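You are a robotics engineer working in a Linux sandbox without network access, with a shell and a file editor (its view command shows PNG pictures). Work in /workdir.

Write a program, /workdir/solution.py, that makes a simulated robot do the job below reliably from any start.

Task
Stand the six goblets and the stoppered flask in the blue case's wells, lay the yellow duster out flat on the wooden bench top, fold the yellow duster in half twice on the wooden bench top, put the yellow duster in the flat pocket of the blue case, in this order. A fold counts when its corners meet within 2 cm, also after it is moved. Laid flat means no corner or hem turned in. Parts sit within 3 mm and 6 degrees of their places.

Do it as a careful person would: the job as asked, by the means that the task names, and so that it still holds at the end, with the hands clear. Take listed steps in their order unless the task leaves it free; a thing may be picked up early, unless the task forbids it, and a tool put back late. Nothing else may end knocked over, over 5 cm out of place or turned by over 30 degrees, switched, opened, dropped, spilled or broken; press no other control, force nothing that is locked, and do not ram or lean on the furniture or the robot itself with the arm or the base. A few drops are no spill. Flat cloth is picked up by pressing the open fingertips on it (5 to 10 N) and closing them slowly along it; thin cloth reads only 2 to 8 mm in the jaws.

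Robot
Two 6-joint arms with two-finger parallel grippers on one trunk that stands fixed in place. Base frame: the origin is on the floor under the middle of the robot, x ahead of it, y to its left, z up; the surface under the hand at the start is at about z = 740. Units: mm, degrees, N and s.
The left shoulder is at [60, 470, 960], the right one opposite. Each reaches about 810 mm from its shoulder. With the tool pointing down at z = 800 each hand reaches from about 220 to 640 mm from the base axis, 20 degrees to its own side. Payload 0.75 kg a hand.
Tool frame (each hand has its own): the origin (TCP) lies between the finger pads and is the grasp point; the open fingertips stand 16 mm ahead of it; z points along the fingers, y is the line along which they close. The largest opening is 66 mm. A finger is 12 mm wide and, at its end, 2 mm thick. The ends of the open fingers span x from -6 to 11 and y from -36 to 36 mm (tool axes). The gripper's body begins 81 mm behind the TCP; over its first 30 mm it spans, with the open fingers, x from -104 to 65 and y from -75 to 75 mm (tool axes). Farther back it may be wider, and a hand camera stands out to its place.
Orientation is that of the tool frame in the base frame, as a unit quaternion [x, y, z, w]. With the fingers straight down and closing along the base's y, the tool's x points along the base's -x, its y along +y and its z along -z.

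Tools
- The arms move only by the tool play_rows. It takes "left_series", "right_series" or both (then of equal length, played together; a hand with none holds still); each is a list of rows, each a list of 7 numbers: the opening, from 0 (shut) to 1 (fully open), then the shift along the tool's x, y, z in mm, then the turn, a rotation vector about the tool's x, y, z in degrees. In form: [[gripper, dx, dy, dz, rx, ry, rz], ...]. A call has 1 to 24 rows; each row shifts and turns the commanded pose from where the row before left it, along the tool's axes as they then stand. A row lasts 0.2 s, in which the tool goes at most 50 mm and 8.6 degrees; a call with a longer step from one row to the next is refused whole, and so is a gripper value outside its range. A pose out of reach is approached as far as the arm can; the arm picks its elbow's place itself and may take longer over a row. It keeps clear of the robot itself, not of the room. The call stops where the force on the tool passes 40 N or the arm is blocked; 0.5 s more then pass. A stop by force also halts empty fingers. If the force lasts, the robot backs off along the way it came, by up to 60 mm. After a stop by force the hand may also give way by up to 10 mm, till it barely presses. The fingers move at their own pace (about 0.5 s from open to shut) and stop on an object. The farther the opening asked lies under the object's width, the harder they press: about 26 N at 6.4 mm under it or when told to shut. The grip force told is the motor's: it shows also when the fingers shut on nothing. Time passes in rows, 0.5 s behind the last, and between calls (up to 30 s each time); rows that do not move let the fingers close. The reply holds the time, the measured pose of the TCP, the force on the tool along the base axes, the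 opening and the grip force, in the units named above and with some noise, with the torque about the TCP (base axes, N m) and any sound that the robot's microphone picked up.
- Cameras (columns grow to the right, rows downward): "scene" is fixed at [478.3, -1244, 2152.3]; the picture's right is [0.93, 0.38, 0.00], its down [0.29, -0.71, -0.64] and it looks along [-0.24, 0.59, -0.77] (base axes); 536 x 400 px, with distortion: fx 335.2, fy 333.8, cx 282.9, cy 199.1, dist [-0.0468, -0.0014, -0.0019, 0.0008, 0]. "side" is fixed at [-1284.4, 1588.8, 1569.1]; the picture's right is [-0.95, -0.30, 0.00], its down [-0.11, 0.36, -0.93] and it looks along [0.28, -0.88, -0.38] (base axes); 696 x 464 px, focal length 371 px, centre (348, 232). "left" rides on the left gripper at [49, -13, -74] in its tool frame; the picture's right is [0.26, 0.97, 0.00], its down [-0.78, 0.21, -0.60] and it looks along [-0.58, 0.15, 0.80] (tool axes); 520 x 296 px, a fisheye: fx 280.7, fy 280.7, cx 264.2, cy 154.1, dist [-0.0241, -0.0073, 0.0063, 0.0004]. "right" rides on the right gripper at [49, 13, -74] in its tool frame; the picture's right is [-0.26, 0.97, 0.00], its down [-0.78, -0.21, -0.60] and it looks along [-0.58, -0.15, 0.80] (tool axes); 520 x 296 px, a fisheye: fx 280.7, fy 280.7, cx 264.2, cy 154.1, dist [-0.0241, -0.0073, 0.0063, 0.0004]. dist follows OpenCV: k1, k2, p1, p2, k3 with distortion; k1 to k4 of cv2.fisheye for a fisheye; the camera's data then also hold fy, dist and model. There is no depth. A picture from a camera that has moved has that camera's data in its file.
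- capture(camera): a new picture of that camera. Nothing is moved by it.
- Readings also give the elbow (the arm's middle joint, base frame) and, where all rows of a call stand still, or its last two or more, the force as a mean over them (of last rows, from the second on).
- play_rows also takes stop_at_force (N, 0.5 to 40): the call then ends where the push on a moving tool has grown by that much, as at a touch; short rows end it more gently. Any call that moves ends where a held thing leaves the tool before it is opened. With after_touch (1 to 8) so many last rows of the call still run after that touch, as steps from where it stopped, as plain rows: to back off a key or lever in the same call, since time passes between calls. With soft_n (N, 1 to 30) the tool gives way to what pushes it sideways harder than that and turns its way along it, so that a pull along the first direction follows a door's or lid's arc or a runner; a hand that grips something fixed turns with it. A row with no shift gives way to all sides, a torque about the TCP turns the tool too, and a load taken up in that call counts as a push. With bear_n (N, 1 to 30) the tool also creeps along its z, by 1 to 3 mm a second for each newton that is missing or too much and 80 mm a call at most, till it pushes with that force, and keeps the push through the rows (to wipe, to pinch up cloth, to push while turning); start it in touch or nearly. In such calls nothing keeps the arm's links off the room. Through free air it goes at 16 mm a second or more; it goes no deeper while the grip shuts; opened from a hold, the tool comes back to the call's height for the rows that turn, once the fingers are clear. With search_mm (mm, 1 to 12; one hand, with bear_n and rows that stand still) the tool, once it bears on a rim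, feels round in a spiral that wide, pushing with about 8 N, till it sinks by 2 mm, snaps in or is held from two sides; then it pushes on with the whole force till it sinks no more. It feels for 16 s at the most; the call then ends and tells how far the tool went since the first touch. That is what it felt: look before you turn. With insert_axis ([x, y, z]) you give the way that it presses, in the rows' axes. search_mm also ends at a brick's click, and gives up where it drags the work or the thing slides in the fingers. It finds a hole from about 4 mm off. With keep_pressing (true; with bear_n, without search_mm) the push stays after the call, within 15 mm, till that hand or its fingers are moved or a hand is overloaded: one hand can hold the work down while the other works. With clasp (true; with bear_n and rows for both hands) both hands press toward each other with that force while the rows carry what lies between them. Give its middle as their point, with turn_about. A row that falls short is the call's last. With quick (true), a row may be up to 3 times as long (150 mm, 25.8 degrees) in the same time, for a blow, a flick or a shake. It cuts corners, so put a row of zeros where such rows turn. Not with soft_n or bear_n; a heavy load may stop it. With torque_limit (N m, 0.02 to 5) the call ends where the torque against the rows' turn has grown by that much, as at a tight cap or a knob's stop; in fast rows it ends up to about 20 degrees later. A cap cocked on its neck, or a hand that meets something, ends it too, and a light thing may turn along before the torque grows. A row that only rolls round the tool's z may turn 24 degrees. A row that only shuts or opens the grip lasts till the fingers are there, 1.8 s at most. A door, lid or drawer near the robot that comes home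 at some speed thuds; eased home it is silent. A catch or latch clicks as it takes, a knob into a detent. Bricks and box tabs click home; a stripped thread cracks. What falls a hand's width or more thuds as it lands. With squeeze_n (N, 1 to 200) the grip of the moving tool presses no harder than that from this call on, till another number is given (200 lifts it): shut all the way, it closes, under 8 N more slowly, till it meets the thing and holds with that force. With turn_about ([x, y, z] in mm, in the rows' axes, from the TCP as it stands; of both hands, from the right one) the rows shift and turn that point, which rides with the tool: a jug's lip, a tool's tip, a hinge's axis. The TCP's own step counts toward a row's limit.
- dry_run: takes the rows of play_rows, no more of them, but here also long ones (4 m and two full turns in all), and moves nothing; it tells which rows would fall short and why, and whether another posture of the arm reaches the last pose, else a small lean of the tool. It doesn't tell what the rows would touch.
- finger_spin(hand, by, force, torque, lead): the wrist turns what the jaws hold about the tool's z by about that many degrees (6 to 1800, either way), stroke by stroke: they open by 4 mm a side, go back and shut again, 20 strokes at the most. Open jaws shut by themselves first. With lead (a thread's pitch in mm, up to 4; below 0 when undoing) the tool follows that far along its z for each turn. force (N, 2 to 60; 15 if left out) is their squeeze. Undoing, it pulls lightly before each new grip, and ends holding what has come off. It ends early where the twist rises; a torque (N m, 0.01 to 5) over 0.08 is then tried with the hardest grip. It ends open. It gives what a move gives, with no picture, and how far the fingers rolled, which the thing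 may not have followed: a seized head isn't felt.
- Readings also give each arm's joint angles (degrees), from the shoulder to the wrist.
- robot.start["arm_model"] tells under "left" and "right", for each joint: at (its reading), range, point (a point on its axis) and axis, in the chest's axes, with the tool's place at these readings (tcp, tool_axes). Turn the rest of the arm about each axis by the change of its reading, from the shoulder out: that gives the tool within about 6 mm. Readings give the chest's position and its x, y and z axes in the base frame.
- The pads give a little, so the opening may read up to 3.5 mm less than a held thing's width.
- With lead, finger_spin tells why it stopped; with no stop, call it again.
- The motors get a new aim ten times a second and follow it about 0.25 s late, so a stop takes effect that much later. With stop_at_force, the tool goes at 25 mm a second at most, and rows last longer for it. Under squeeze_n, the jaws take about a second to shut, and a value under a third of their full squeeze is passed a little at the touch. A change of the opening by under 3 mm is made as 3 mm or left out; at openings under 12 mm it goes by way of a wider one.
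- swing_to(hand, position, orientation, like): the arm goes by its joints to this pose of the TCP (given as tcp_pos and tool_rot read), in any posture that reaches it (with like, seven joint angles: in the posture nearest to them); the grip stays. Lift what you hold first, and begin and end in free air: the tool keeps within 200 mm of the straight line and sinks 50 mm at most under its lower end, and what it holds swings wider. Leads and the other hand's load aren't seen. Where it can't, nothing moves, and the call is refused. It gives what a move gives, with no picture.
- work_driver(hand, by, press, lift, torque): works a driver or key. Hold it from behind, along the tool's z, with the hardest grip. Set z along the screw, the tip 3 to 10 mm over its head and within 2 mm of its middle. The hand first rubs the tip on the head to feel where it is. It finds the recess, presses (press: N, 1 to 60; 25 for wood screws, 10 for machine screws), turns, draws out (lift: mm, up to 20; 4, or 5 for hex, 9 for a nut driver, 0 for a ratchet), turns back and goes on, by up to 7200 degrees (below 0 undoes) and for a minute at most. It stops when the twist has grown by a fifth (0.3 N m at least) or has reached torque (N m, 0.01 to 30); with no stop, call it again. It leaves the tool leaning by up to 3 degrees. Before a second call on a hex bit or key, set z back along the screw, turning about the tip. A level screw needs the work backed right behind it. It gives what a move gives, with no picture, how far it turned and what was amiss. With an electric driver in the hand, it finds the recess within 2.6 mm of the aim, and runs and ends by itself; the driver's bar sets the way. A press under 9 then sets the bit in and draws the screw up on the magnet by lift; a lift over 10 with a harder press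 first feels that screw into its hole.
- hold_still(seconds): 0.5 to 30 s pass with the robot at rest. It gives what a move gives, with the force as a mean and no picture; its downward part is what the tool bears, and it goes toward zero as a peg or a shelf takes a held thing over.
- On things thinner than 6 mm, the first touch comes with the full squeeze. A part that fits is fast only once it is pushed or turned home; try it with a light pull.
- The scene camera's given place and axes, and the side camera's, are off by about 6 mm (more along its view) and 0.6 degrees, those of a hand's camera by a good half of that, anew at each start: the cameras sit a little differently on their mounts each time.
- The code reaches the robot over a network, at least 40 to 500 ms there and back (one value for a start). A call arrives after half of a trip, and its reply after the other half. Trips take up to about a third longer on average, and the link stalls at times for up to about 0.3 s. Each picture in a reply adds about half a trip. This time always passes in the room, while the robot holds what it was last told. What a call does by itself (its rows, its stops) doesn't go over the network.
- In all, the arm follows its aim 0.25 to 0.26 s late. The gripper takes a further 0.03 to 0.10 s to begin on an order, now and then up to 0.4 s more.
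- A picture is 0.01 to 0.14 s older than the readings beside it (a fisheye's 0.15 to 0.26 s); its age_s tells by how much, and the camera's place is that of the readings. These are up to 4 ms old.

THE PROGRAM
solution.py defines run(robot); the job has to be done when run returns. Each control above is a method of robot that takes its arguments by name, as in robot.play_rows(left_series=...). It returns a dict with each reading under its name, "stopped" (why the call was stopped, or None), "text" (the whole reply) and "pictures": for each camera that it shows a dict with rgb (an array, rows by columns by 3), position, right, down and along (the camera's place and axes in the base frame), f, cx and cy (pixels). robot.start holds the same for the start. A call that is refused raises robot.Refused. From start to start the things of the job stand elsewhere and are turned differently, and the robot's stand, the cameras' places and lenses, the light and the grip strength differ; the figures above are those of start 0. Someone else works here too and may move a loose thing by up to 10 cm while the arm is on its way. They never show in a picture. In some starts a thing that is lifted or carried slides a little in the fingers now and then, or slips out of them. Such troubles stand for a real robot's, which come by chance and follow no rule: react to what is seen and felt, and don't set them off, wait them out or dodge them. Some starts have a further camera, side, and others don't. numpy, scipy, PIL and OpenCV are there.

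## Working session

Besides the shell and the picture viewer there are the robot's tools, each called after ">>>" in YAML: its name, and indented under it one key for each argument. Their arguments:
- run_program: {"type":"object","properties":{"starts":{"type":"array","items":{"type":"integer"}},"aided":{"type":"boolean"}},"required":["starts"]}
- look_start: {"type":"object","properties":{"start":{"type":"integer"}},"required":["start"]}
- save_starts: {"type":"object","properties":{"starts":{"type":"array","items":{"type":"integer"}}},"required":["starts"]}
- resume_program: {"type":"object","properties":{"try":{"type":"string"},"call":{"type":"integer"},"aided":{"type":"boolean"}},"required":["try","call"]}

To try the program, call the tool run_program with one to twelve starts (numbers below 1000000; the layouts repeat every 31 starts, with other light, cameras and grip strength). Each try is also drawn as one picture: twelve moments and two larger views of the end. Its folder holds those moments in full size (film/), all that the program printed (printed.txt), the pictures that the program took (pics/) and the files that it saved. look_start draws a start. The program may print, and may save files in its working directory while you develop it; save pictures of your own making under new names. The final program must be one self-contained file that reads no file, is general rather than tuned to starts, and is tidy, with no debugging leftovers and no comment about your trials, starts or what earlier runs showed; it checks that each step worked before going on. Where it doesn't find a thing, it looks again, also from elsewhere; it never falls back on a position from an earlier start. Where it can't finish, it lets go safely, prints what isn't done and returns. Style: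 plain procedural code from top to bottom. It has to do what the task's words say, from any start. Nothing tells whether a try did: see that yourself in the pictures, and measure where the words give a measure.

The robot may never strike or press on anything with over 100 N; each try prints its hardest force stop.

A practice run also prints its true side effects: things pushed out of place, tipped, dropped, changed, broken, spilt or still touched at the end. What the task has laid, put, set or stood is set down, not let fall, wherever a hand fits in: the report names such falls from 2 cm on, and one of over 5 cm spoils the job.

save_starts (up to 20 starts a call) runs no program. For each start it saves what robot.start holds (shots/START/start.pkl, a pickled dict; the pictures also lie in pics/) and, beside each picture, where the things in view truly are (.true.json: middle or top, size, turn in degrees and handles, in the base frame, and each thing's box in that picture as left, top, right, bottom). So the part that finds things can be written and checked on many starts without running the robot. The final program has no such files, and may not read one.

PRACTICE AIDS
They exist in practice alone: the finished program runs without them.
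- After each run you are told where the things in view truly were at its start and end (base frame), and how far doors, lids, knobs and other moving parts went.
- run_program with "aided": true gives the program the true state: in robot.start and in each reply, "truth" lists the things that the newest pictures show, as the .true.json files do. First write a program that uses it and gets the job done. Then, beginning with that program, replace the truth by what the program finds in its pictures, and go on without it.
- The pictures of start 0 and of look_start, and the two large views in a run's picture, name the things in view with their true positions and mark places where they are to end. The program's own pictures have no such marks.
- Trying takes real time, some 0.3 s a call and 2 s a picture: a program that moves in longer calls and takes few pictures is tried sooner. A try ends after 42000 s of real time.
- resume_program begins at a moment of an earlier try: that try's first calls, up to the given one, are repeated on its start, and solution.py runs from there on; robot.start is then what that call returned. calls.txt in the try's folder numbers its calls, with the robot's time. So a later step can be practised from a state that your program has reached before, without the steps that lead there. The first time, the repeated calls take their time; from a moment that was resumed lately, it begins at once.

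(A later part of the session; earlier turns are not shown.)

```bash
cd /workdir && cat src/h_set.py
```

```text
# ---------------------------------------------------------------- moving the goblets, the flask and its stopper

# For each kind: heights at which it is held, the point of the fingers that holds it, the opening before and after.
HOLDS = dict(goblet=((47, 52), (3, 0, 0), 54, 42), flask=((104,), (3, 0, 2), 50, 38), stopper=((20.5,), (4, 0, 11), 42, 32))
RODS = dict(goblet=[(0, 60, 17)], flask=[(0, 66, 25.5), (66, 107, 12.5)], stopper=[(0, 24, 11), (24, 39, 6)])
# A thing's way down to its place: aside, above, lean. The low edge of its foot enters a well first and finds the wall.
STRAIGHT = [(0, height, 0) for height in (26, 20, 15, 11, 8, 5, 2, 0, -2)]
WAYS_IN = dict(
    goblet=[(4.5, 30, 16), (4.5, 23, 16), (4.5, 17, 16), (4.5, 13, 16), (4.5, 10.5, 16), (3, 9.5, 16), (1, 8.5, 16),
            (-1, 7, 16), (-1.5, 5, 13), (-1, 3, 9), (-0.5, 1.5, 5), (0, -0.5, 2), (0, -2, 0)],
    flask=[(4, 30, 9), (4, 23, 9), (4, 17, 9), (4, 13, 9), (4, 10.5, 9), (2.5, 9.5, 9), (1, 9, 9),
           (-0.5, 8, 8), (-1.5, 6.5, 6), (-1, 4.5, 3), (-0.5, 2, 1), (0, 0, 0), (0, -2, 0)],
    stopper=STRAIGHT)
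ANY_TURN = range(-180, 180, 12)


def rods_of(things):
    return [(carry(thing["T"], a * UP), carry(thing["T"], b * UP), radius)
            for thing in things for a, b, radius in RODS[thing["kind"]]]


def rods_about(things, but=None):
    """What stands in the way: the stopper's block and these things."""
    block = carry(WORLD["board"], [*BLOCK, BOARD])
    return [(block, block + 14 * UP, 19)] + rods_of([thing for thing in things if thing is not but])


def is_upright(T):
    return T[2, 2] > 0.9


def on_end(T):
    return abs(T[2, 2]) > 0.9


def tidied(T):
    """The same pose of a thing; if it lies, with its y axis level."""
    return T if is_upright(T) else pose(T[:3, 3], turn(2, heading(T[:3, 2])) @ turn(1, np.degrees(np.arccos(T[2, 2]))))


def lies_in_case(thing):
    return not is_upright(thing["T"]) and any(support(point) > BOARD for point in carry(thing["T"], skin(thing["kind"])))


def opening_for(thing):
    """How wide the fingers open to take a thing."""
    return HOLDS[thing["kind"]][2] - 9 * (not is_upright(thing["T"]))


def room_for(points, rods):
    return min(rod_distance(points, *rod).min() for rod in rods)


def grips_on(thing):
    """Ways to hold a thing: poses of the tool in its frame."""
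    heights, pad = HOLDS[thing["kind"]][:2]
    angles = [(0, tilt) for tilt in range(0, 51, 5)]
    if not is_upright(thing["T"]):
        heights, pad = (84,) if thing["kind"] == "flask" else heights, np.maximum(pad, (0, 0, 6))
        angles = [(yaw, tilt) for yaw in (0, 180) for tilt in range(-130, 131, 5)
                  if (thing["T"][:3, :3] @ aimed(yaw, tilt))[2, 2] < -0.6]
    return [pose(height * UP - aimed(*both) @ pad, aimed(*both)) for height in heights for both in angles]


def backed_off(T):
    """The pose from which the hand looks at what it is about to take at T."""
    return shifted(T, 22 * UP - 38 * T[:3, 2])


def ease(T):
    """From 0 down: how much the right arm is cramped, stretched or twisted at T."""
    if not reachable("right", T):
        return -np.inf
    q = true_joints("right", T, USUAL)
    wrist = T[:3, 3] - LINKS[5, 2] * T[:3, 2] - shoulder("right")
    limits = max(250 - length(wrist[:2]), 0) / 15 + max(44 - q[2], 0) / 2 + max(30 - q[4], 0) / 4
    return -limits - abs(q[3]) / 60 - abs(q[5]) / 60


def best_turn(T, grip, turns, width, rods):
    """For a thing at T that may be turned on the spot: the merit of the best pose of the tool, and that pose."""
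    best = (-np.inf, None)
    for angle in turns:
        at = nudged(T, np.r_[0, 0, 0, angle * (T[:3, 2] if on_end(T) else UP)]) @ grip
        poses = backed_off(at), shifted(at, 35 * UP), shifted(at, 5 * toward(bearing("right", at[:3, 3])) - 4 * UP)
        if ease(at) + 12 > best[0] and all(reachable("right", P) for P in poses):
            room = clearance("right", at, width, rods)
            if room > 2 and min(clearance("right", P, width, rods) for P in poses[:2]) > 3:
                tried = sum(length(gap(at, P)) < 25 for P in WORLD["in vain"])
                best = max(best, (min(room, 12) + ease(at) - 6 * tried, at), key=lambda entry: entry[0])
    return best


def plan_transfer(candidates, goal, things):
    """Which of these things to bring to the goal, and how: (thing, grip, tool's pose to take it, its pose at the goal)."""
    best, placings = (-np.inf, None), {}
    for thing in candidates:
        before, after, rods = opening_for(thing), HOLDS[thing["kind"]][3], rods_about(things, thing)
        fallen = rods_about([other for other in things if not is_upright(other["T"])], thing)
        placed = carry(goal, skin(thing["kind"]))
        if room_for(placed[-24:], rods) < 0 or room_for(placed, fallen) < 3:
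            continue
        for grip in grips_on(thing):
            if grip.tobytes() not in placings:
                placings[grip.tobytes()] = best_turn(goal, grip, ANY_TURN, after, rods)
            merit, leave = placings[grip.tobytes()]
            merit -= 5 * (1 + grip[2, 2]) + length((thing["T"] - goal)[:2, 3]) / 200 + 20 * (thing["share"] < 0.5)
            if merit + 12 > best[0]:
                more, at = best_turn(thing["T"], grip, ANY_TURN if on_end(thing["T"]) else [0], before, rods)
                if merit + more > best[0]:
                    best = (merit + more, (thing, grip, at, leave @ inverse(grip)))
    dev_print("plan", round(best[0], 1), best[1] and [best[1][0]["kind"]] + [(T[:3, 3].round(), round(heading(T[:2, 1]) - 90), round(np.degrees(np.arccos(-T[2, 2])))) for T in (best[1][2], best[1][3] @ best[1][1])])  #DEV
    return best[1]


def free_places(kind, things):
    """Poses on free felt for a thing that needs another grip: standing, then lying level on either side."""
    spots = carry(WORLD["board"], level_grid(-90, 100, -260, -160, BOARD, 30.0).reshape(-1, 3))
    rods = rods_about(things)
    spots = sorted(spots, key=lambda spot: -min(room_for(spot[None] + 10 * UP, rods), 90) + 0.1 * abs(spot[0] - 450))[:3]
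    lying = [pose(spot + RADIUS[kind] * UP, turn(1, 90) @ turn(2, roll)) @ pose(-HEIGHT[kind] / 2 * UP)
             for spot in spots for roll in (0, 180)]
    return [pose(spot) for spot in spots] + lying


def next_job(things):
    """The next transfer, with the place that it fills, if any, and the other things; None if there is none."""
    home = {thing["place"]: thing["T"] for thing in things if thing.get("home")}
    goals = [(kind, well, well_pose(well)) for kind, well in PLACES if well not in home]
    if FLASK_WELL in home and "mouth" not in home:
        goals.append(("stopper", "mouth", pose(carry(home[FLASK_WELL], PLUGGED[:3, 3]))))
    for kind, place, goal in goals:
        loose = [dict(thing, T=tidied(thing["T"])) for thing in things if thing["kind"] == kind and not thing.get("home")]
        scene = loose + [thing for thing in things if thing["kind"] != kind or thing.get("home")]
        lying = [thing for thing in loose if not is_upright(thing["T"])]
        urgent, asides = [thing for thing in lying if lies_in_case(thing)], free_places(kind, things)
        for candidates, T, filled in ([(urgent, goal, place)] + [(urgent, T, None) for T in asides]
                                      + [(loose, goal, place)] + [(lying, T, None) for T in asides]):
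            plan = plan_transfer(candidates, T, scene) if candidates else None
            if plan:
                return (*plan, filled, [thing for thing in scene if thing is not plan[0]])
    return None


def travel(T, rods, load=None):
    """Bring the right hand to T: up, across and down, as low as it and its load stay clear, if possible even should
    the load slide down in the fingers."""
    anchor("right")
    start, width = tool("right"), max(ARM["right"]["width"], ARM["right"]["grip"])
    goal = true_joints("right", T, USUAL)

    def room(q, sag=0):
        P = true_tool("right", q)
        points = carry(P, np.vstack([FINGERTIP] + ([] if load is None else [load, load + sag * UP])))
        return min(clearance("right", P, width, rods), case_distance(points).min(), points[:, 2].min() - BENCH,
                   room_for(points, rods))

    if goal is None:
        raise Trouble("a pose of the right hand is out of its reach")
    first_room, last_room = (min(room(q) - 2, 1) for q in (ARM["right"]["q"], goal))
    heights = min(start[2, 3], T[2, 3]) + np.array([0, 20, 35, 50, 65, 80, 100, 125, 150, 180, 220])
    for sag, height in product((0,) if load is None else (20, 0), heights):
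        first, last = (raised("right", P, height - P[2, 3]) if height > P[2, 3] else P for P in (start, T))
        up = joint_path("right", line(start, first, 16))
        down = joint_path("right", [T] + line(T, last, 16), goal)
        if up is None or down is None:
            continue
        across = joint_path("right", line(first, last, 26), up[-1])
        if across is None or np.abs(across[-1] - down[-1]).max() > 1:
            across = joint_line("right", down[-1], up[-1])
        if (all(room(q, sag) > 7 for q in up[-1:] + across)
                and all(room(q) > least for path, least in ((up[1:], first_room), (down[2:], last_room)) for q in path)):
            dev_print("travel at", round(height), "sag", sag, "rows", len(up), len(across), len(down))  #DEV
            return follow({"right": up * (first is not start) + across + down[-2::-1] * (last is not T)}, rest=1)
    raise Trouble("the right hand finds no clear way")


# Where to look: the frame and the spot in it, the camera's heading and its distance.
SET_VIEWS = [("case", 120, 30, 20, 350), ("case", 90, 30, 55, 340), ("board", -30, -290, 30, 370), ("board", 0, -180, -25, 370)]
MORE_VIEWS = [("board", 170, -330, 0, 330), ("board", -120, -340, -30, 330), ("board", -140, -170, 60, 330),
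              ("case", -70, 20, 60, 330), ("case", -50, -10, 10, 330), ("board", 170, -130, 25, 300)]
FROM_ABOVE, FROM_THE_SIDE = range(-15, 45, 5), range(30, 50, 5)


def viewpoint(spot, yaw, distance, tilts=FROM_ABOVE):
    """A pose from which the right camera shows a spot, at the first of these tilts that the arm takes with ease."""
    poses = [viewing_pose("right", spot, yaw, tilt, distance) for tilt in tilts]
    return next((T for T in poses if ease(T) > -4), poses[-1])


def close_views(spot, nearest, tilts):
    """Pictures of a spot from near by and from three sides."""
    views = []
    ARM["right"]["grip"] = FULL
    for yaw in bearing("right", spot) + np.array([-50, 0, 50]):
        poses = (viewpoint(spot, yaw, distance, tilts) for distance in range(nearest, 300, 20))
        at = next((P for P in poses if ease(P) > -6 and clearance("right", P, FULL) > 18), None)
        if at is not None:
            travel(at, WORLD["rods"])
            play({"right": still_rows("right", 1)})
            views.append(snap("right"))
            views[-1]["tag"] = "plug" if tilts is not FROM_ABOVE else "close"  #DEV
            follow_case(views[-1], 0.3)
    return views


def examine(kind, T, things):
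    """Look closely for a thing that may lie at T; returns it in a list if it is there."""
    views = close_views(middle_of(kind, T), 190, FROM_ABOVE)
    leave_out(views, things)
    found, merit = fit_stray(views, kind, carry(T, BRASS_AT[kind] * UP)) if views else (None, 0)
    for view in views: view["things"] = [dict(kind=kind, T=found)] * (found is not None); view["others"] = things  #DEV
    if merit > 0.3:
        return [dict(kind=kind, T=found, share=1.0, examined=True)]
    WORLD["misses"].append(middle_of(kind, T))
    return []


def check_stopper(things):
    """If the stopper may be in the flask, look closely from the side at how it sits; returns the things anew."""
    flask = next((thing["T"] for thing in things if thing.get("place") == FLASK_WELL), None)
    others = [thing for thing in things if thing.get("place") != "mouth"]
    if flask is None or "stopper" not in missing_from(others) and "mouth" not in WORLD["seated"]:
        return things
    if WORLD.get("plugged") and len(others) < len(things):
        return others + WORLD["plugged"]
    WORLD["rods"] += rods_of([dict(kind="stopper", T=flask @ PLUGGED)])
    found = found_in_mouth(close_views(carry(flask, 105 * UP), 150, FROM_THE_SIDE), flask)
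    WORLD["plugged"] = [thing for thing in found if thing["home"]]
    return [thing for thing in others if thing["kind"] != "stopper" or not found] + found


def survey_set(spots=SET_VIEWS, sought=("goblet",)):
    """Look over case and board, and closely wherever a missing thing of the sought kinds may lie; returns all found."""
    views = []
    for frame, x, y, yaw, distance in spots:
        T = viewpoint(carry(WORLD[frame], [x, y, RIM]), yaw, distance)
        ARM["right"]["grip"] = FULL
        if views:
            go("right", T, rest=2)
        else:
            travel(T, WORLD.get("rods") or rods_about([]))
        views.append(snap("right"))
        views[-1]["tag"] = "set"  #DEV
        if len(views) == 1:
            refind_case(views[0])
        else:
            follow_case(views[-1], 0.3)
    things = find_set(views)
    WORLD["rods"] = rods_about(things)
    things = check_stopper(things)
    for kind in set(sought) & set(missing_from(things)):
        for T in find_strays(views, kind)[:3]:
            if kind in missing_from(things) and room_for(middle_of(kind, T)[None], WORLD["rods"]) > 0:
                things = things + examine(kind, T, things)
                WORLD["rods"] = rods_about(things)
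    for view in views: view["things"] = things  #DEV
    return things


def look_closely(thing, at, others):
    """Look at a thing from just before the pose `at`; returns its pose, or None if it is not there."""
    kind = thing["kind"]
    ARM["right"]["grip"] = opening_for(thing)
    travel(backed_off(at), rods_about(others + [thing]))
    play({"right": still_rows("right", 1)})
    if thing.get("place") == "mouth":
        return thing["T"]
    view = snap("right")
    eye = view["T"][:3, 3]
    leave_out([view], [other for other in others if length(other["T"][:3, 3] - eye) < length(thing["T"][:3, 3] - eye)])
    T, share = fit_thing([view], kind, thing["T"], (5, 5, 1, 0.5, 0.5, 0.5) if is_upright(thing["T"]) else LOOSE, 6.0)
    if kind == "stopper" and "place" not in thing or not is_upright(thing["T"]):
        anew = fit_resting([view], kind, carry(thing["T"], BRASS_AT[kind] * UP), 7.0)
        T, share = anew if anew[1] > share + (0.2 if thing.get("examined") else 0.08) else (T, share + 0.08)
    if "place" in thing:
        T, share = max((T, share), fit_thing([view], kind, thing["T"], (4, 4, 3, 8, 8, 1), 6.0), key=lambda fit: fit[1])
    dev_print("take", kind, T is not None and gap(T, thing["T"]).round(1), round(share, 2)); view["things"] = [dict(kind=kind, T=T)] * (T is not None); view["tag"] = "take"  #DEV
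    return tidied(T) if share > 0.4 else None


def take(kind, T, at, planned):
    """Close the fingers at `at` on the thing at T; returns the pose of the tool in its frame, or None."""
    why = move("right", at, speed=12, rest=1)
    if length(gap(tool("right"), at)[:3]) > 1.5 and not why:
        why = move("right", at, rest=1)
    dev_print(" at", gap(tool("right"), at).round(1))  #DEV
    if why or length(gap(tool("right"), at)[:3]) > 5:
        return None
    held = inverse(tool("right")) @ T
    held[1, 3] -= carry(held, HOLDS[kind][0][0] * UP)[1]
    set_grip("right", 0)
    dev_print(" shut", ARM["right"]["width"], gap(tool("right"), at).round(1))  #DEV
    grip = inverse(held)
    return pose([0, 0, 0], turn(2, heading(planned[:2, 1]) - heading(grip[:2, 1]))) @ grip if holding() else None


def holding():
    return ARM["right"]["width"] > 12


def see_held(load, others):
    """Look at the held thing and note how it lies in the fingers now; returns the picture, or None if it does not show."""
    view, kind = snap("right"), load["kind"]
    hand = view["T"] @ inverse(mount("right"))
    held = hand @ inverse(load["grip"])

    def fit(guess, spread):
        T, share = fit_thing([view], kind, guess, spread, 5.0)
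        return T, share * min(len(edges_in_view(view, kind, T)[0]) / len(edges_in_view(view, kind, held)[0]), 1)

    T, share = fit(held, (2, 2, 3, 4, 4, 1))
    if share < 0.52:
        guesses = [hand @ pose(np.add(HOLDS[kind][1], (x, 0, z)), turn(1, angle) @ load["grip"][:3, :3].T) @ pose(-HOLDS[kind][0][0] * UP)
                   for angle, x, z in product(range(-63, 64, 9), range(-8, 9, 4), range(-16, 29, 4))]
        guesses.sort(key=lambda guess: -find_thing_edges(view, kind, guess, 2.0)[3].sum())
        slid = max((fit(guess, (3, 3, 3, 5, 5, 1)) for guess in guesses[:14]), key=lambda found: found[1])
        dev_print("slid?", round(share, 2), gap(slid[0], held).round(), round(slid[1], 2))  #DEV
        T, share = slid if slid[1] > max(share + 0.18, 0.5) else (T if share > 0.33 else held, share)
    dev_print("held", gap(T, held).round(1), round(share, 2)); view["things"] = [dict(kind=kind, T=T)]; view["tag"] = "held"  #DEV
    load["grip"] = inverse(T) @ hand
    leave_out([view], [dict(kind=kind, T=T)])
    view["hidden"] = thing_shadow(view, others + [dict(kind=kind, T=T)]) | finger_shadow(view)
    return view if share > 0.17 else None


def way_down(goal, grip, way, side):
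    """The tool's poses that lead a held thing to its goal, leaning toward `side` on the way."""
    return [pose(goal[:3, 3] - aside * toward(side) + height * UP, spin(lean * toward(side + 90)) @ goal[:3, :3]) @ grip
            for aside, height, lean in way]


def best_side(kind, goal, grip, way, rods):
    """The side toward which a thing leans best; if all is equal, toward the camera."""
    def merit(side):
        poses = way_down(goal, grip, way, side)[:8:3]
        room = min(min(clearance("right", P, HOLDS[kind][3] - 8, rods), room_for(carry(P @ inverse(grip), skin(kind)), rods))
                   for P in poses)
        return min(room, 10) + min(ease(P) for P in poses) + 2 * toward(side) @ (goal @ grip)[:3, 0]
    return max(range(0, 360, 15), key=merit)


def goal_in_view(view, goal, others):
    """Where a goal in a well or in the flask's mouth lies for the arm, as a picture from above it shows."""
    if goal[2, 3] > RIM:
        flask = next(other["T"] for other in others if other["kind"] == "flask")
        T, share = fit_thing([view], "flask", flask, (2, 2, 1, 0.5, 0.5, 0.5), 4.0)
        dev_print(" flask", gap(T, flask).round(1), round(share, 2)); view["things"].append(dict(kind="flask", T=T))  #DEV
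        return carry(T, PLUGGED[:3, 3]) if share > 0.3 else goal[:3, 3]
    modelled, case = view["T"], WORLD["case"]
    follow_case(view, 1.0)
    goal[:] = WORLD["case"] @ inverse(case) @ goal
    return carry(modelled @ inverse(view["T"]), goal[:3, 3])


def press_down(T):
    """Press the right hand down toward T, harder step by step, and keep it from wandering aside meanwhile."""
    arm = ARM["right"]
    aim = joints_for("right", arm["command"], arm["q"])
    for _ in range(10):
        here, places, axes = chain("right", arm["q"])
        above = tool("right")[2, 3] - T[2, 3]
        level = true_joints("right", shifted(T, above * UP), arm["q"])
        if arm["force"][2] > (18 if above < -3 else 27) or length(arm["force"]) > 33 or level is None:
            break
        levers = np.cross(axes, here[:3, 3] - places)[:, 2] / 1000
        aim = aim + 0.7 * (level - arm["q"]) - 3.5 * np.degrees(levers / STIFFNESS)
        rows = rows_between(arm["command"], chain("right", aim)[0], arm["grip"])
        arm["command"] = chain("right", aim)[0]
        if play({"right": rows + still_rows("right", 2)}):
            return
        dev_press(T, aim)  #DEV
    arm["command"], pressing = chain("right", arm["q"])[0], arm["command"]
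    play({"right": rows_between(pressing, arm["command"], arm["grip"])})


def bring_over(load, goal, way, rods):
    """Carry the held thing to a little above where its way down begins; returns the side toward which it leans."""
    side = best_side(load["kind"], goal, load["grip"], way, rods)
    first = way_down(goal, load["grip"], way, side)[0]
    travel(raised("right", first, 22), rods, carry(inverse(load["grip"]), skin(load["kind"])))
    return side


def lower_by_touch():
    """Lower the right hand till what it holds bears on something, and let go."""
    anchor("right")
    height = support(tip_of("right")) + 10 - tip_of("right")[2]
    move("right", raised("right", tool("right"), height), speed=8, stop_at_force=12)
    set_grip("right", 46)


def put_down(load, goal, place, others):
    """Bring the held thing to its goal and let go of it there; it stays in the hand if it will not go down."""
    kind, rods = load["kind"], rods_about(others)
    way, offsets = WAYS_IN[kind] if place else STRAIGHT, [(0, 0, 0), (0, 0, 0), (-1.5, 0, 0)]
    side = bring_over(load, goal, way, rods)
    for _ in range(9):
        if not holding() or not offsets:
            return
        grip, view = load["grip"], see_held(load, others)
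        if view is None:
            return
        spot = goal_in_view(view, goal, others) if place else goal[:3, 3]
        poses = way_down(pose(spot + turn(2, side) @ offsets[0], goal[:3, :3]), load["grip"], way, side)
        if length(gap(grip, load["grip"])[3:]) > 8 or joint_path("right", poses) is None:
            _, leave = best_turn(goal, load["grip"], ANY_TURN, HOLDS[kind][3], rods)
            if leave is None:
                return
            goal = leave @ inverse(load["grip"])
            side = bring_over(load, goal, way, rods)
            continue
        if length(gap(tool("right"), poses[0])[:3]) > 12:
            move("right", poses[0], speed=12, rest=1)
            continue
        dev_print(" side", side, "aim", (spot - goal[:3, 3]).round(1), offsets[0])  #DEV
        why = trace("right", poses, rest=1)
        above = (tool("right") @ inverse(load["grip"]))[2, 3] - spot[2]
        dev_print(" down", ((tool("right") @ inverse(load["grip"]))[:3, 3] - spot) @ turn(2, side), ARM["right"]["force"], ARM["right"]["width"])  #DEV
        if above < (8 if place == "mouth" else 2.5 if place else 5) and not why:
            if place == "mouth":
                press_down(shifted(poses[-1], 2 * UP))
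            WORLD["seated"] += [place] * holding()
            WORLD["rods"] = rods + rods_of([dict(kind=kind, T=goal)])
            load.clear()
            set_grip("right", HOLDS[kind][3])
            return
        if why:
            move("right", raised("right", tool("right"), 12))
            anchor("right")
        move("right", poses[0], speed=8, rest=1)
        offsets = offsets[1:] if above < 15 else []


def press_home(T, goal):
    """Straighten the held stopper where it sits at T in the flask, press it home and let go. A pull might lift the flask."""
    axis = np.cross(T[:3, 2], UP)
    R = spin(np.degrees(np.arcsin(length(axis))) * unit(axis)) @ T[:3, :3]
    straight, home = (pose([*goal[:2, 3], height], R) @ inverse(T) @ tool("right") for height in (T[2, 3], goal[2, 3]))
    if reachable("right", straight) and not move("right", straight, speed=5, rest=1):
        press_down(home)
    WORLD["seated"].append("mouth")
    set_grip("right", HOLDS["stopper"][3])


def set_aside(load, others):
    """Put a held thing that did not go into its place down on free felt, standing or else lying."""
    for spot in free_places(load["kind"], others):
        _, leave = best_turn(spot, load["grip"], ANY_TURN, HOLDS[load["kind"]][3], rods_about(others))
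        if leave is not None:
            put_down(load, leave @ inverse(load["grip"]), None, others)
            if load and holding():
                lower_by_touch()
            return load.clear()


def back_off():
    """Draw the right hand out from what it has put down or missed."""
    T = tool("right")
    move("right", backed_off(T) if reachable("right", backed_off(T)) else raised("right", T, 50), speed=14)


def transfer(thing, planned, at, goal, place, others):
    """Take a thing and put it down at its goal. Returns the things anew if it lay otherwise than planned."""
    kind, load = thing["kind"], {}
    if not (is_upright(thing["T"]) or thing.get("examined")) and (kind != "goblet" or lies_in_case(thing)):
        return others + examine(kind, thing["T"], others)
    WORLD["in vain"].append(at)
    T = look_closely(thing, at, others)
    if T is None:
        WORLD["misses"].append(middle_of(kind, thing["T"]))
        return None
    if T[:3, 2] @ thing["T"][:3, 2] < 0.97:
        return others + [dict(thing, T=T, share=1.0)]
    grip = take(kind, T, shifted(at, T[:3, 3] - thing["T"][:3, 3]) if on_end(T) else T @ planned, planned)
    if grip is not None and thing.get("place") == "mouth":
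        press_home(T, goal)
    elif grip is not None:
        WORLD["seated"] = [filled for filled in WORLD["seated"] if filled not in (place, thing.get("place"))]
        load.update(kind=kind, grip=grip)
        try:
            put_down(load, goal, place, others)
        except Trouble as trouble:
            dev_print("trouble", trouble)  #DEV
            print("The %s did not go into its place: %s." % (kind, trouble))
        if load and holding():
            WORLD["in vain"].append(goal @ planned)
            set_aside(load, others)
        if load and holding():
            raise Trouble("the %s in the right hand cannot be put down" % kind)
    if grip is None or load:
        set_grip("right", opening_for(thing))
    back_off()
    return None


def roll_free(thing, others):
    """Roll a fallen goblet that no grip suits away from what it lies against, with the shut fingertips at its stem."""
    T, rods, ways = tidied(thing["T"]), rods_about(others), []
    for side, yaw, tilt in product((1, -1), (0, 180), (-10, 0, 10)):
        R = aimed(heading(T[:3, 2]) + yaw, tilt)
        first, last = (pose(carry(T, [-2, side * y, 17]) - R @ FINGERTIP, R) for y in (-8, 20))
        bowl = carry(T, [[0, side * y, height] for y in (28, 45) for height in (0, 60)])
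        room = min(min(clearance("right", P, 0, rods) for P in (first, last)), 4)
        ways.append((ease(first) + ease(last) + room + min(case_distance(bowl).min(), room_for(bowl, rods)), room, first, last))
    merit, room, first, last = max(ways, key=lambda way: way[0])
    dev_print("roll free", T[:3, 3].round(), round(merit, 1), round(room, 1), (last - first)[:3, 3].round())  #DEV
    if merit > -5 and room > -2:
        set_grip("right", 0)
        travel(shifted(first, 40 * UP), rods_about(others + [thing]))
        for P in (first, last, shifted(last, 50 * UP)):
            move("right", P, speed=6, rest=1)


def free_fallen(things):
    """Roll free a fallen goblet, if there is one."""
    for thing in things:
        others = [other for other in things if other is not thing]
        if thing["kind"] == "goblet" and not on_end(thing["T"]):
            for found in [thing] if thing.get("examined") else examine("goblet", thing["T"], others):
                return roll_free(found, others)


def stand_set():
    """Stand the goblets and the flask in their wells and the stopper in the flask."""
    things, searches = survey_set(), 0
    for _ in range(40):
        dev_mark("set%d" % _)  #DEV
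        if sum(bool(thing.get("home")) for thing in things) == len(PLACES) + 1:
            dev_print("SET DONE")  #DEV
            return
        if WORLD["seated"].count("mouth") > 4 or any(thing.get("place") == "mouth" and thing["T"][2, 2] < 0 for thing in things):
            raise Trouble("the stopper is jammed in the flask")
        job = next_job(things)
        searches += job is None
        if searches > 6:
            break
        try:
            if job is None:
                free_fallen(things)
                things = survey_set(SET_VIEWS + MORE_VIEWS[::(-1) ** searches], tuple(SHAPES))
            else:
                things = transfer(*job) or survey_set()
        except Trouble as trouble:
            dev_print("trouble", trouble)  #DEV
            if ARM["right"]["grip"] == 0 and holding():
                raise
            things = survey_set()
    raise Trouble("not all of the goblets, the flask and its stopper could be found and reached")
```

```bash
cd /workdir && cat src/g_set_see.py src/c_room.py
```

```text
# ---------------------------------------------------------------- seeing the goblets, the flask and its stopper

# Each thing's outline from foot to top: height, radius, and 1 where the band from there on is brass.
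SHAPES = dict(
    goblet=np.array([(0, 0, 1), (0, 14.9, 1), (3.5, 14.9, 1), (6.5, 7.5, 1), (10, 4.2, 1), (14, 3.8, 1), (20, 5, 1),
                     (23, 4.2, 1), (27, 7.5, 0), (29.5, 12, 0), (35, 15.2, 0), (45, 16.4, 0), (60, 16.9, 1), (60, 0, 1)]),
    flask=np.array([(0, 0, 0), (0, 22.5, 0), (20, 24.3, 0), (40, 25.4, 0), (50, 24.5, 0), (58, 22, 0), (65, 18, 0),
                    (72, 13, 0), (78, 10.3, 0), (90, 9.6, 0), (102, 10, 1), (104, 12.3, 1), (107, 12.3, 1), (107, 0, 1)]),
    stopper=np.array([(0, 0, 1), (0, 5.3, 1), (3, 6.6, 1), (12, 6.7, 1), (12, 11, 1), (23, 11, 1), (26.5, 4.2, 1),
                      (28.5, 5.3, 1), (31.5, 5.8, 1), (35, 4.3, 1), (39.7, 0, 1)]))
HEIGHT = {kind: shape[-1, 0] for kind, shape in SHAPES.items()}
RADIUS = {kind: shape[:, 1].max() for kind, shape in SHAPES.items()}
BRASS_AT = dict(goblet=8, flask=104, stopper=19) # the height of the middle of a thing's brass
END_FOR_END = pose(35 * UP, turn(1, 180))        # the stopper turned over about its collar
WELL_FLOOR = 768.0
BLOCK = (115, -243)              # the stopper's wooden block, in the board's frame


def brassiness(view):
    """1 where a pixel shows brass or a glint on it, else 0; nan where the fingers may be."""
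    if "brass" not in view:
        r, g, b = np.moveaxis(cv2.GaussianBlur(view["image"], (0, 0), 0.6) + 6, -1, 0)
        golden = np.clip((np.log(g / b) - 0.5 * np.log(r / g) - 0.31) / 0.25, 0, 1) * np.clip((r - 62) / 25, 0, 1)
        _, labels, sizes, _ = cv2.connectedComponentsWithStats(np.uint8((b > 160) & (b > 0.87 * np.maximum(r, g))))
        paper = grown((sizes[labels, 4] > 900) & (labels > 0), 1)
        glint = np.clip((g - 172) / 20, 0, 1) * np.clip((1.16 - r / g) / 0.04, 0, 1) * ~paper
        view["brass"] = np.where(finger_shadow(view), np.nan, np.maximum(golden, glint) * (r > 0.95 * g)).astype(np.float32)
    return view["brass"]


def foreground(view):
    """As brassiness, but also 1 for a goblet's bowl: warm against felt and velvet, and dark against wood."""
    if "warm" not in view:
        r, g, b = np.moveaxis(cv2.GaussianBlur(view["image"], (0, 0), 0.6) + 6, -1, 0)
        board = np.zeros(r.shape, np.uint8)
        paint(board, view, carry(WORLD["board"], box_shell((-160, -288, BOARD), (160, 102, BOARD + 1), 30)))
        view["warm"] = (r > g) & (b < 1.02 * g) & ((r < 1.8 * g) | (b < 0.75 * g)) & ((board > 0) | (r < 120))
    return np.maximum(brassiness(view), view["warm"])


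def paint(mask, view, points):
    """Mark what a convex body covers in a picture."""
    pixels = np.clip(project(view, points), -2000, 2000)
    cv2.fillConvexPoly(mask, cv2.convexHull(np.rint(pixels).astype(np.int32)), 1)


def finger_shadow(view):
    mask = np.zeros(view["rgb"].shape[:2], np.uint8)
    if view["width"] < FULL - 3:
        points = finger_points(view["width"])
        for side in (points[:, 1] > 0, points[:, 1] < 0):
            paint(mask, view, carry(view["T"] @ inverse(mount(view["hand"])), points[side]))
    return grown(mask, 3) | ARM[view["hand"]]["fingers"]


def thing_shadow(view, things):
    """The pixels that these things cover."""
    mask = np.zeros(view["rgb"].shape[:2], np.uint8)
    ring = np.array([toward(a) for a in range(0, 360, 20)])
    for thing in things:
        rings = [carry(thing["T"], h * UP + (r + 1.5) * ring) for h, r, _ in SHAPES[thing["kind"]]]
        for lower, upper in zip(rings, rings[1:]):
            paint(mask, view, np.vstack([lower, upper]))
    return grown(mask, 2)


def thing_edges(kind, eye):
    """A thing's outline and mouth as seen from `eye` (its own frame): points, tangents, normals, brass or not."""
    h, r, brass = SHAPES[kind].T
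    dh, dr, off, side = np.diff(h), np.diff(r), np.hypot(eye[0], eye[1]) + 1e-6, np.arctan2(eye[1], eye[0])
    found = []
    for i in range(len(dh)):
        steps = int(np.hypot(dh[i], dr[i]) / 2 + 1)
        for t in (np.arange(steps) + 0.5) / steps if dh[i] > 0 else ():
            hi, ri = h[i] + t * dh[i], r[i] + t * dr[i]
            cosine = (ri + dr[i] / dh[i] * (eye[2] - hi)) / off
            if abs(cosine) < 1:
                found += [(hi, ri, s * np.arccos(cosine), dr[i], 0, dh[i], brass[i]) for s in (-1, 1)]
        if i and dh[i - 1] * dr[i] < dr[i - 1] * dh[i]:
            angles = np.linspace(0, 2 * np.pi, int(np.pi * r[i]), endpoint=False)
            below, above = (dh[k] * (off * np.cos(angles) - r[i]) > dr[k] * (eye[2] - h[i]) for k in (i - 1, i))
            edge = (below != above) | (above & (brass[i] > brass[i - 1]))
            found += [(h[i], r[i], a, 0, 1, 0, brass[i] if up else brass[i - 1]) for a, up in zip(angles[edge], above[edge])]
    hi, ri, angle, outward, round_, upward, golden = np.array(found).T
    normals = np.stack([np.cos(angle + side), np.sin(angle + side), 0 * angle], 1)
    points = ri[:, None] * normals + hi[:, None] * UP
    tangents = unit(outward[:, None] * normals + round_[:, None] * np.cross(UP, normals) + upward[:, None] * UP)
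    reach = np.r_[-np.arange(1, 45, 1.5), np.arange(1, 45, 1.5)]
    ray = (points + 0.7 * normals)[:, None] + reach[:, None] * unit(eye - points)[:, None]
    hit = np.hypot(ray[..., 0], ray[..., 1]) < np.interp(ray[..., 2], h, r, left=-1, right=-1)
    alike = brass[np.clip(np.searchsorted(h, ray[..., 2]) - 1, 0, None)] == golden[:, None]
    first_behind = np.argmax(hit & (reach < 0), axis=1)
    rows = np.arange(len(points))
    seen = ~np.any(hit & (reach > 0), axis=1) & ~(hit & alike)[rows, first_behind]
    return points[seen], tangents[seen], normals[seen], golden[seen] > 0


def sunken(points, eye):
    """Which points in a well are hidden by its edge."""
    p, e = (carry(inverse(WORLD["case"]), v) for v in (points, eye))
    top = p + (e - p) * ((INSERT - p[:, 2]) / (e[2] - p[:, 2]))[:, None]
    outside = (np.linalg.norm(top[:, None, :2] - WELLS[:, :2], axis=-1) - WELLS[:, 2]).min(1)
    return (p[:, 2] < INSERT + 1) & (p[:, 0] > 30) & (np.abs(p[:, 1]) < 96) & (outside > -1.5)


def edges_in_view(view, kind, T):
    """A thing's edge points (its own frame), their pixels, their normals in the picture, and which are brass."""
    camera = inverse(T) @ view["T"]
    edges = thing_edges(kind, camera[:3, 3])
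    hidden = sunken(carry(T, edges[0]), view["T"][:3, 3])
    points, tangents, normals, golden = (column[~hidden] for column in edges)
    return (points, *edge_normals(view, camera, points, tangents, normals), golden)


def pixels_a_mm(view, point):
    return view["f"] / length(view["T"][:3, 3] - point)


def find_thing_edges(view, kind, T, reach):
    """Look for a thing's edges within `reach` mm: points, where they show, normals, weights; how many should show."""
    points, at, n, golden = edges_in_view(view, kind, T)
    brass = brassiness(view)
    use = ~np.isnan(sample(brass, at + 2 * n, np.nan) + sample(brass, at - 2 * n, np.nan))
    points, at, n, golden = points[use], at[use], n[use], golden[use]
    if not len(points):
        return points, at, n, np.zeros(0), 0
    reach = np.ceil(max(reach * pixels_a_mm(view, middle_of(kind, T)), 2))
    offsets = np.arange(-reach - 2, reach + 2.1, 0.5)
    colours = profiles(view["image"], at, n, offsets)
    gold = np.nan_to_num(profiles(brass, at, n, offsets), nan=0.5)
    slope, true_slope = (2 * np.linalg.norm(gaussian_filter1d(c, 1.3, axis=1, order=1), axis=-1)[:, 4:-4]
                         for c in (colours, colours ** 2))
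    inner, outer = colours[:, :-8].max(-1), colours[:, 8:].max(-1)
    likely = np.where(golden[:, None], np.maximum(gold[:, :-8], gold[:, 2:-6]) - gold[:, 8:] - 0.3,
                      np.clip((outer - inner) / 30, 0, 0.7) * (inner < 125) * (gold[:, :-8] < 0.5))
    if kind == "stopper":
        bluer_outside = colours[:, 8:, 2] - colours[:, :-8, 2]
        likely = np.maximum(likely, np.clip((bluer_outside - 30) / 60, 0, 0.7) * (colours[:, 8:, 0] > 150))
    shift, merit = best_steps(true_slope, np.sqrt(slope) * np.maximum(likely, 0), offsets[4:-4])
    good = merit > 0.5
    return points[good], (at + shift[:, None] * n)[good], n[good], np.where(golden, 1.0, 0.3)[good], np.where(golden, 1.0, 0.3).sum()


def middle_of(kind, T):
    return carry(T, HEIGHT[kind] / 2 * UP)


def skin(kind):
    """Points on a thing, in its own frame."""
    ring = np.array([toward(a) for a in range(0, 360, 30)])
    return np.vstack([h * UP + r * ring for h, r, _ in SHAPES[kind][1::2]])


def fit_thing(views, kind, guess, spread, reach=4.0):
    """Fit a thing's pose to its edges, within `spread` (mm, degrees) of a guess; with the share of edges that fit."""
    centre = pose(HEIGHT[kind] / 2 * UP)
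    prior, M, share = np.diag(np.asarray(spread, float) ** -2), guess @ centre, 0.0
    for within in [mm for mm in (reach, reach / 2) if mm > 1.6] + [1.5, 1.0]:
        edges = [(view, *find_thing_edges(view, kind, M @ inverse(centre), within)) for view in views]
        expected = sum(edge[-1] for edge in edges)
        edges = [(view, points - centre[:3, 3], *rest) for view, points, *rest in edges if len(points)]
        if expected < 12 or not edges:
            return guess, 0.0

        def misses(pose_):
            return np.concatenate([((found - project(view, carry(pose_, points))) * n).sum(1) / pixels_a_mm(view, M[:3, 3])
                                   for view, points, found, n, _, _ in edges])

        weights = np.concatenate([edge[4] for edge in edges])
        pixel = np.concatenate([np.full(len(points), 1 / pixels_a_mm(view, M[:3, 3])) for view, points, *_ in edges])
        J = np.stack([(misses(M) - misses(nudged(M, 0.01 * e))) / 0.01 for e in np.eye(6)], 1)
        scale = np.maximum(0.25 + 0.3 * pixel, within / 3.5)
        for _ in range(6):
            miss = misses(M)
            w = weights / (1 + (miss / scale) ** 2) / (2 * scale) ** 2
            M = nudged(M, np.linalg.solve(J.T @ (w[:, None] * J) + prior, J.T @ (w * miss) + prior @ gap(guess @ centre, M)))
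        share = float(weights[np.abs(misses(M)) < 0.4 + 0.6 * pixel].sum() / expected)
    return M @ inverse(centre), share


def support(spot):
    """The height of what lies under a spot."""
    x, y, _ = carry(inverse(WORLD["case"]), [spot[0], spot[1], 0])
    if abs(x) < 155 and abs(y) < 100:
        return POCKET if x < 30 else INSERT
    x, y, _ = carry(inverse(WORLD["board"]), [spot[0], spot[1], 0])
    return BOARD if abs(x) < 166 and -294 < y < 108 else BENCH


def supports(spot):
    """The heights of what may lie under a spot that is known within a few millimetres."""
    return {support(spot + 7 * toward(angle)) for angle in range(0, 360, 90)}


def standing(spot, level):
    return pose([spot[0], spot[1], level])


UPRIGHT = (5, 5, 0.3, 0.3, 0.3, 0.3)


def brass_spots(views, level, radius):
    """The places on a level where all pictures show a patch of brass that wide, with their scores, the best first."""
    grid = carry(WORLD["board"], level_grid(-215, 290, -430, 150, level, 2.0))
    seen = np.array([sample(brassiness(view), project(view, grid), np.nan) for view in views])
    total, count = np.nansum(seen, axis=0), np.float32((~np.isnan(seen)).sum(0))
    inner, outer = (cv2.filter2D(total, -1, kernel) / (cv2.filter2D(count, -1, kernel) + 0.3 * kernel.sum())
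                    for kernel in (np.float32(disk(int(r / 2))) for r in (radius, 1.7 * radius)))
    score, spots = inner - outer, []
    while score.max() > 0.12 and len(spots) < 14:
        spots.append((score.max(), grid[np.unravel_index(score.argmax(), score.shape)]))
        score[np.linalg.norm(grid - spots[-1][1], axis=-1) < 22] = 0
    return spots


def leave_out(views, things):
    """From now on, pay no heed to the pixels of these things in the pictures."""
    for view in views:
        view["brass"] = np.where(thing_shadow(view, things), np.nan, brassiness(view)).astype(np.float32)


def resting_poses(kind, spot):
    """The ways a thing can lie, or the stopper stand, with its brass about a spot."""
    level = support(spot)
    if length((spot - carry(WORLD["board"], [*BLOCK, 0]))[:2]) < 20:
        return [standing(carry(WORLD["board"], [*BLOCK, 0]), level + 2)] * (kind == "stopper")
    rests = dict(goblet=[(88, 15.2)], stopper=[(66, 12), (90, 11), (117, 11)])[kind]
    poses = [pose([spot[0], spot[1], level + height], turn(2, yaw) @ turn(1, tilt)) @ pose(-BRASS_AT[kind] * UP)
             for tilt, height in rests for yaw in range(0, 360, 15)]
    return poses + [standing(spot, level)] * (kind == "stopper")


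def match_thing(views, kind, T, shifts):
    """How well a thing's outline suits the pictures at the best of these shifts, and its pose there."""
    total, count = np.zeros(len(shifts)), np.zeros(len(shifts))
    for view in views:
        _, at, n, golden = edges_in_view(view, kind, T)
        middle = middle_of(kind, T)
        moved = at + (project(view, middle + shifts) - project(view, middle))[:, None]
        step = max(1.4 * pixels_a_mm(view, middle), 1.5) * n
        for shown, use in ((brassiness(view), golden), (foreground(view), slice(None))):
            contrast = sample(shown, (moved - step)[:, use], np.nan) - sample(shown, (moved + step)[:, use], np.nan)
            total += np.nansum(contrast, axis=1)
            count += (~np.isnan(contrast)).sum(1)
    score = total / (count + 20)
    return score.max(), shifted(T, shifts[score.argmax()])


def best_matches(views, kind, poses, shifts, count):
    """So many of the poses that match best, with their scores; for a lying stopper, also the best one end for end."""
    matches = sorted((match_thing(views, kind, T, shifts) for T in poses), key=lambda match: -match[0])[:count]
    if kind == "stopper" and matches[0][1][2, 2] < 0.9:
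        matches.append(match_thing(views, kind, matches[0][1] @ END_FOR_END, shifts / 3))
    return matches


def find_standing(views):
    """The goblets and the flask that stand outside the wells."""
    things = []
    for kind, level, radius in (("goblet", BOARD + 56, 16), ("flask", BOARD + 103, 12)):
        for _, spot in brass_spots(views, level, radius):
            T, share = max((fit_thing(views, kind, standing(spot, under), UPRIGHT, 7.0) for under in supports(spot)),
                           key=lambda fit: fit[1])
            dev_print(" ", kind, spot.round(), T[:3, 3].round(1), round(share, 2))  #DEV
            if share > 0.33 and all(length((T - other["T"])[:2, 3]) > 25 for other in things):
                things.append(dict(kind=kind, T=T, share=share))
        leave_out(views, things)
    return things


LOOSE = (5, 5, 1.5, 6, 6, 10)


def fit_resting(views, kind, spot, reach=12.0):
    """The pose of a stopper, or of a goblet on its side, about a spot; with the share of its edges that fit."""
    shifts, best = level_grid(-reach, reach + 1, -reach, reach + 1, 0, 1.5).reshape(-1, 3), (None, 0.0)
    for score, T in best_matches(views, kind, resting_poses(kind, spot), shifts, 5 if kind == "goblet" else 1):
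        T = shifted(T, (support(middle_of(kind, T)) - support(spot)) * UP)
        T, share = fit_thing(views, kind, T, UPRIGHT if T[2, 2] > 0.9 else LOOSE)
        best = max(best, (T, (share + score) / 2), key=lambda fit: fit[1])
    if best[0] is not None: dev_print("  resting", kind, spot.round(), middle_of(kind, best[0]).round(1), best[0][:3, 2].round(2).tolist(), round(best[1], 2))  #DEV
    return best


def stray_spots(views):
    """Where brass shows at any height at which a fallen thing may lie, the likeliest first."""
    found = sorted((entry for level in range(752, 801, 12) for entry in brass_spots(views, level, 10)), key=lambda entry: -entry[0])
    spots = []
    for _, spot in found:
        if spot[0] > 235 and -4 < spot[2] - support(spot) < 45 and all(length((spot - other)[:2]) > 30 for other in spots):
            spots.append(spot)
    return spots


def rests_plausibly(kind, T):
    """Whether a thing at T is neither sunk into what lies under it, but for a well's depth, nor afloat."""
    gaps = [point[2] - min(supports(point)) + 7 * (support(point) == INSERT) for point in carry(T, skin(kind))[::2]]
    return -5 < min(gaps) < 17


def fit_stray(views, kind, spot):
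    """The pose of a thing that rests in any way with its brass about a spot; with how well it suits the pictures."""
    shifts, fits = np.array(list(product(range(-9, 10, 3), repeat=3))), [(None, 0.0)]
    poses = [pose(spot, turn(2, yaw) @ turn(1, tilt)) @ pose(-BRASS_AT[kind] * UP)
             for yaw, tilt in [(0, 0), (0, 180), *product(range(0, 360, 15), (55, 72, 90, 112))]]
    for _, T in best_matches(views, kind, poses, shifts, 10):
        T, share = fit_thing(views, kind, T, (5, 5, 5, 8, 8, 10))
        if rests_plausibly(kind, T):
            fits.append((T, (share + np.mean([match_thing([view], kind, T, shifts / 6)[0] for view in views])) / 2))
    T, merit = max(fits, key=lambda fit: fit[1])
    dev_print("  stray", kind, spot.round(), T is not None and (middle_of(kind, T).round(), round(np.degrees(np.arccos(T[2, 2]))), round(heading(T[:3, 2]))), round(merit, 2))  #DEV
    return T, merit


def in_vain(kind, T):
    """How often a close look has found nothing where this thing is thought to be."""
    return sum(length(middle_of(kind, T) - miss) < 15 for miss in WORLD["misses"])


def find_strays(views, kind):
    """Poses in which a missing thing may lie, the likeliest first."""
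    fits = [fit_stray(views, kind, spot) for spot in stray_spots(views)[:8]]
    fits = [(T, merit - 0.1 * in_vain(kind, T)) for T, merit in fits if T is not None]
    return [T for T, merit in sorted(fits, key=lambda fit: -fit[1]) if merit > 0.17]


def find_resting(views, missing):
    """The likeliest of what lies about for the missing kinds; less likely where a close look found nothing."""
    things = []
    for _, spot in brass_spots(views, BOARD + 8, 10)[:7]:
        share, kind, T = max(((fit[1], kind, fit[0]) for kind in set(missing) for fit in [fit_resting(views, kind, spot)]),
                             key=lambda entry: entry[0])
        if share > 0.4:
            things.append(dict(kind=kind, T=T, share=share - 0.15 * in_vain(kind, T)))
            leave_out(views, things[-1:])
    things.sort(key=lambda thing: -thing["share"])
    return [thing for kind in set(missing) for thing in [t for t in things if t["kind"] == kind][:missing.count(kind)]]


PLACES = [("goblet", well) for well in GOBLET_WELLS] + [("flask", FLASK_WELL)]
PLUGGED = pose(95 * UP)          # the stopper's pose in the flask's frame


def well_pose(well):
    return pose(carry(WORLD["case"], [*well, WELL_FLOOR]))


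def found_at(views, kind, place, T):
    """The thing that stands in a place with the pose T, or on its edge; `home` tells whether it sits right."""
    (low, low_share), (high, high_share) = (fit_thing(views, kind, shifted(T, height * UP), (2, 2, 0.8, 5, 5, 1), 5.0)
                                            for height in (0, 10))
    off = gap(low @ pose(HEIGHT[kind] / 2 * UP), T @ pose(HEIGHT[kind] / 2 * UP))
    felt = place in WORLD["seated"]
    home = low_share > high_share - 0.1 * felt and (felt or length(off[:2]) < 2.5 and length(off[3:5]) < 5)
    dev_print("  place", place, "%.2f/%.2f" % (low_share, high_share), low_share > 0.2 and off.round(1), "%.1f,%.0f" % (length(off[:2]), length(off[3:5])))  #DEV
    if max(low_share, high_share) < (0.3 if felt else 0.45 if place == "mouth" else 0.38):
        return []
    return [dict(kind=kind, T=T if home else low if low_share > high_share else high, share=1.0, place=place, home=home)]


def found_in_mouth(views, flask):
    """As found_at, for the stopper in close pictures, which also show whether it is cocked, high or upside down."""
    for view in views:
        seen, share = fit_thing([view], "flask", flask, (3, 3, 3, 0.5, 0.5, 0.5), 6.0)
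        dev_print("  flask", gap(seen, flask).round(1), round(share, 2))  #DEV
        if share > 0.3:
            view["T"] = flask @ inverse(seen) @ view["T"]
    leave_out(views, [dict(kind="flask", T=shifted(flask, -3 * UP))])
    guesses = [pose(height * UP) for height in (0, 3, 6)]
    guesses += [pose(lean / 4 * UP - lean / 12 * toward(side), spin(lean * toward(side + 90)))
                for lean in (11, 24) for side in range(0, 360, 45)]
    fits = [fit_thing(views, "stopper", flask @ PLUGGED @ guess @ way_up, (2, 2, 2, 6, 6, 1), 3.0)
            for guess in guesses for way_up in (np.eye(4), END_FOR_END)]
    T, share = max(fits, key=lambda fit: fit[1] + 0.03 * fit[0][2, 2])
    off = middle_of("stopper", T) - middle_of("stopper", flask @ PLUGGED)
    dev_print("PLUG", off.round(1), round(share, 2), [round(max(fit[1] for fit in fits[k::2]), 2) for k in (0, 1)], round(np.degrees(np.arccos(T[2, 2]))), [(t["centre"], t["tilt"]) for t in dev_truth("flask stopper")])  #DEV
    for view in views: view["things"] = [dict(kind="stopper", T=T), dict(kind="flask", T=flask)]  #DEV
    slack = 1 + 0.25 * WORLD["seated"].count("mouth")
    home = off[2] < 1.6 * slack and length(off[:2]) < 1.8 * slack and T[2, 2] > np.cos(np.radians(4.5 * slack))
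    return [dict(kind="stopper", T=T, share=1.0, place="mouth", home=home, examined=True)] * (share > 0.3)


def missing_from(things):
    kinds = [thing["kind"] for thing in things]
    return ["goblet"] * (6 - kinds.count("goblet")) + [kind for kind in ("flask", "stopper") if kind not in kinds]


def find_set(views):
    """All things of the set that these pictures show."""
    things = [thing for kind, well in PLACES for thing in found_at(views, kind, well, well_pose(well))]
    for flask in [thing for thing in things if thing["kind"] == "flask"]:
        things += found_at(views, "stopper", "mouth", flask["T"] @ PLUGGED)
    leave_out(views, things)
    things += find_standing(views)
    small = [kind for kind in missing_from(things) if kind != "flask"]
    return things + (find_resting(views, small) if small else [])


# ---------------------------------------------------------------- keeping clear

FINGERTIP = np.array([4.0, 0.0, TIP])
PLATE = (-250, -610, 770), (178, 610, 845)       # what the arms stand on, with the room that they keep from it


def box_shell(low, high, step=9.0):
    axes = [np.linspace(a, b, int(np.ceil((b - a) / step)) + 1) for a, b in zip(low, high)]
    grid = np.stack(np.meshgrid(*axes, indexing="ij"), -1).reshape(-1, 3)
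    return grid[np.any((grid == low) | (grid == high), axis=1)]


def gripper_body(hand):
    """Points on the rail, the camera, the bracket opposite it and the wrist, in the tool frame."""
    camera_y = -13 * SIDE[hand]
    return np.vstack([box_shell((-36, -76, -100), (26, 76, -76), 12),
                      box_shell((20, camera_y - 13, -98), (65, camera_y + 13, -73)),
                      box_shell((-110, -24, -140), (-36, 24, -92), 13),
                      box_shell((-38, -22, -225), (20, 22, -100), 22)])


BODY = {hand: gripper_body(hand) for hand in SIDE}


def finger_points(width):
    """Points on both fingers at an opening, in the tool frame."""
    points = []
    for back in (0, 4, 8, 13, 19, 26, 34, 43, 53, 64, 76, 90):
        for x in np.linspace(max(-0.44 * back, -31), min(8 + 0.25 * back, 27), 3 if back < 15 else 5):
            for y in (0.06 * back, min(2 + 0.38 * back, 27)):
                points += [(x, s * (width / 2 + y), TIP - back) for s in (-1, 1)]
    return np.array(points)


def box_distance(points, low, high):
    out = np.maximum(np.subtract(low, points), np.subtract(points, high))
    return np.linalg.norm(np.maximum(out, 0), axis=-1) + np.minimum(out.max(-1), 0)


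def rod_distance(points, a, b, radius):
    """Distance from a cylinder with the axis from a to b."""
    axis, offset = unit(np.subtract(b, a)), points - np.asarray(a)
    along = offset @ axis
    out = np.stack([np.linalg.norm(offset - along[:, None] * axis, axis=1) - radius,
                    np.maximum(-along, along - length(np.subtract(b, a)))], 1)
    return np.linalg.norm(np.maximum(out, 0), axis=1) + np.minimum(out.max(1), 0)


def case_distance(points):
    """Distance from the case's walls and insert, from the board and from the room behind it where the leaflet leans."""
    p, b = (carry(inverse(WORLD[frame]), points) for frame in ("case", "board"))
    boxes = [((-155, -100, 700), (155, 100, POCKET)), ((30, -100, 700), (155, 100, INSERT)),
             ((-155, -100, 700), (-151, 100, RIM)), ((151, -100, 700), (155, 100, RIM)),
             ((-155, -100, 700), (155, -96, RIM)), ((-155, 96, 700), (155, 100, RIM))]
    board = box_distance(b, (-165, -293, 700), (165, 107, BOARD))
    leaflet = np.maximum(200 + 0.45 * (b[:, 2] - BENCH) - b[:, 0], np.abs(b[:, 1] + 93) - 225)
    return np.min([box_distance(p, low, high) for low, high in boxes] + [board, leaflet], axis=0)


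def clearance(hand, T, width, rods=None):
    """How far the gripper at T stays from the case and from the things (rods) that stand about."""
    body = carry(T, BODY[hand])
    points = np.vstack([carry(T, finger_points(width)), body])
    low = points[points[:, 2] < 960]
    room = body[:, 2].min() - BENCH
    if len(low):
        room = min([room, case_distance(low).min(), box_distance(low, *PLATE).min()]
                   + [rod_distance(low, *rod).min() for rod in (WORLD.get("rods", []) if rods is None else rods)])
    return float(room)


def hands_apart(hand, T):
    """How far the open gripper at T stays from the other one."""
    other = OTHER[hand]
    return cdist(carry(T, np.vstack([finger_points(FULL), BODY[hand]])),
                 carry(tool(other), np.vstack([finger_points(ARM[other]["width"]), BODY[other]]))).min()
```

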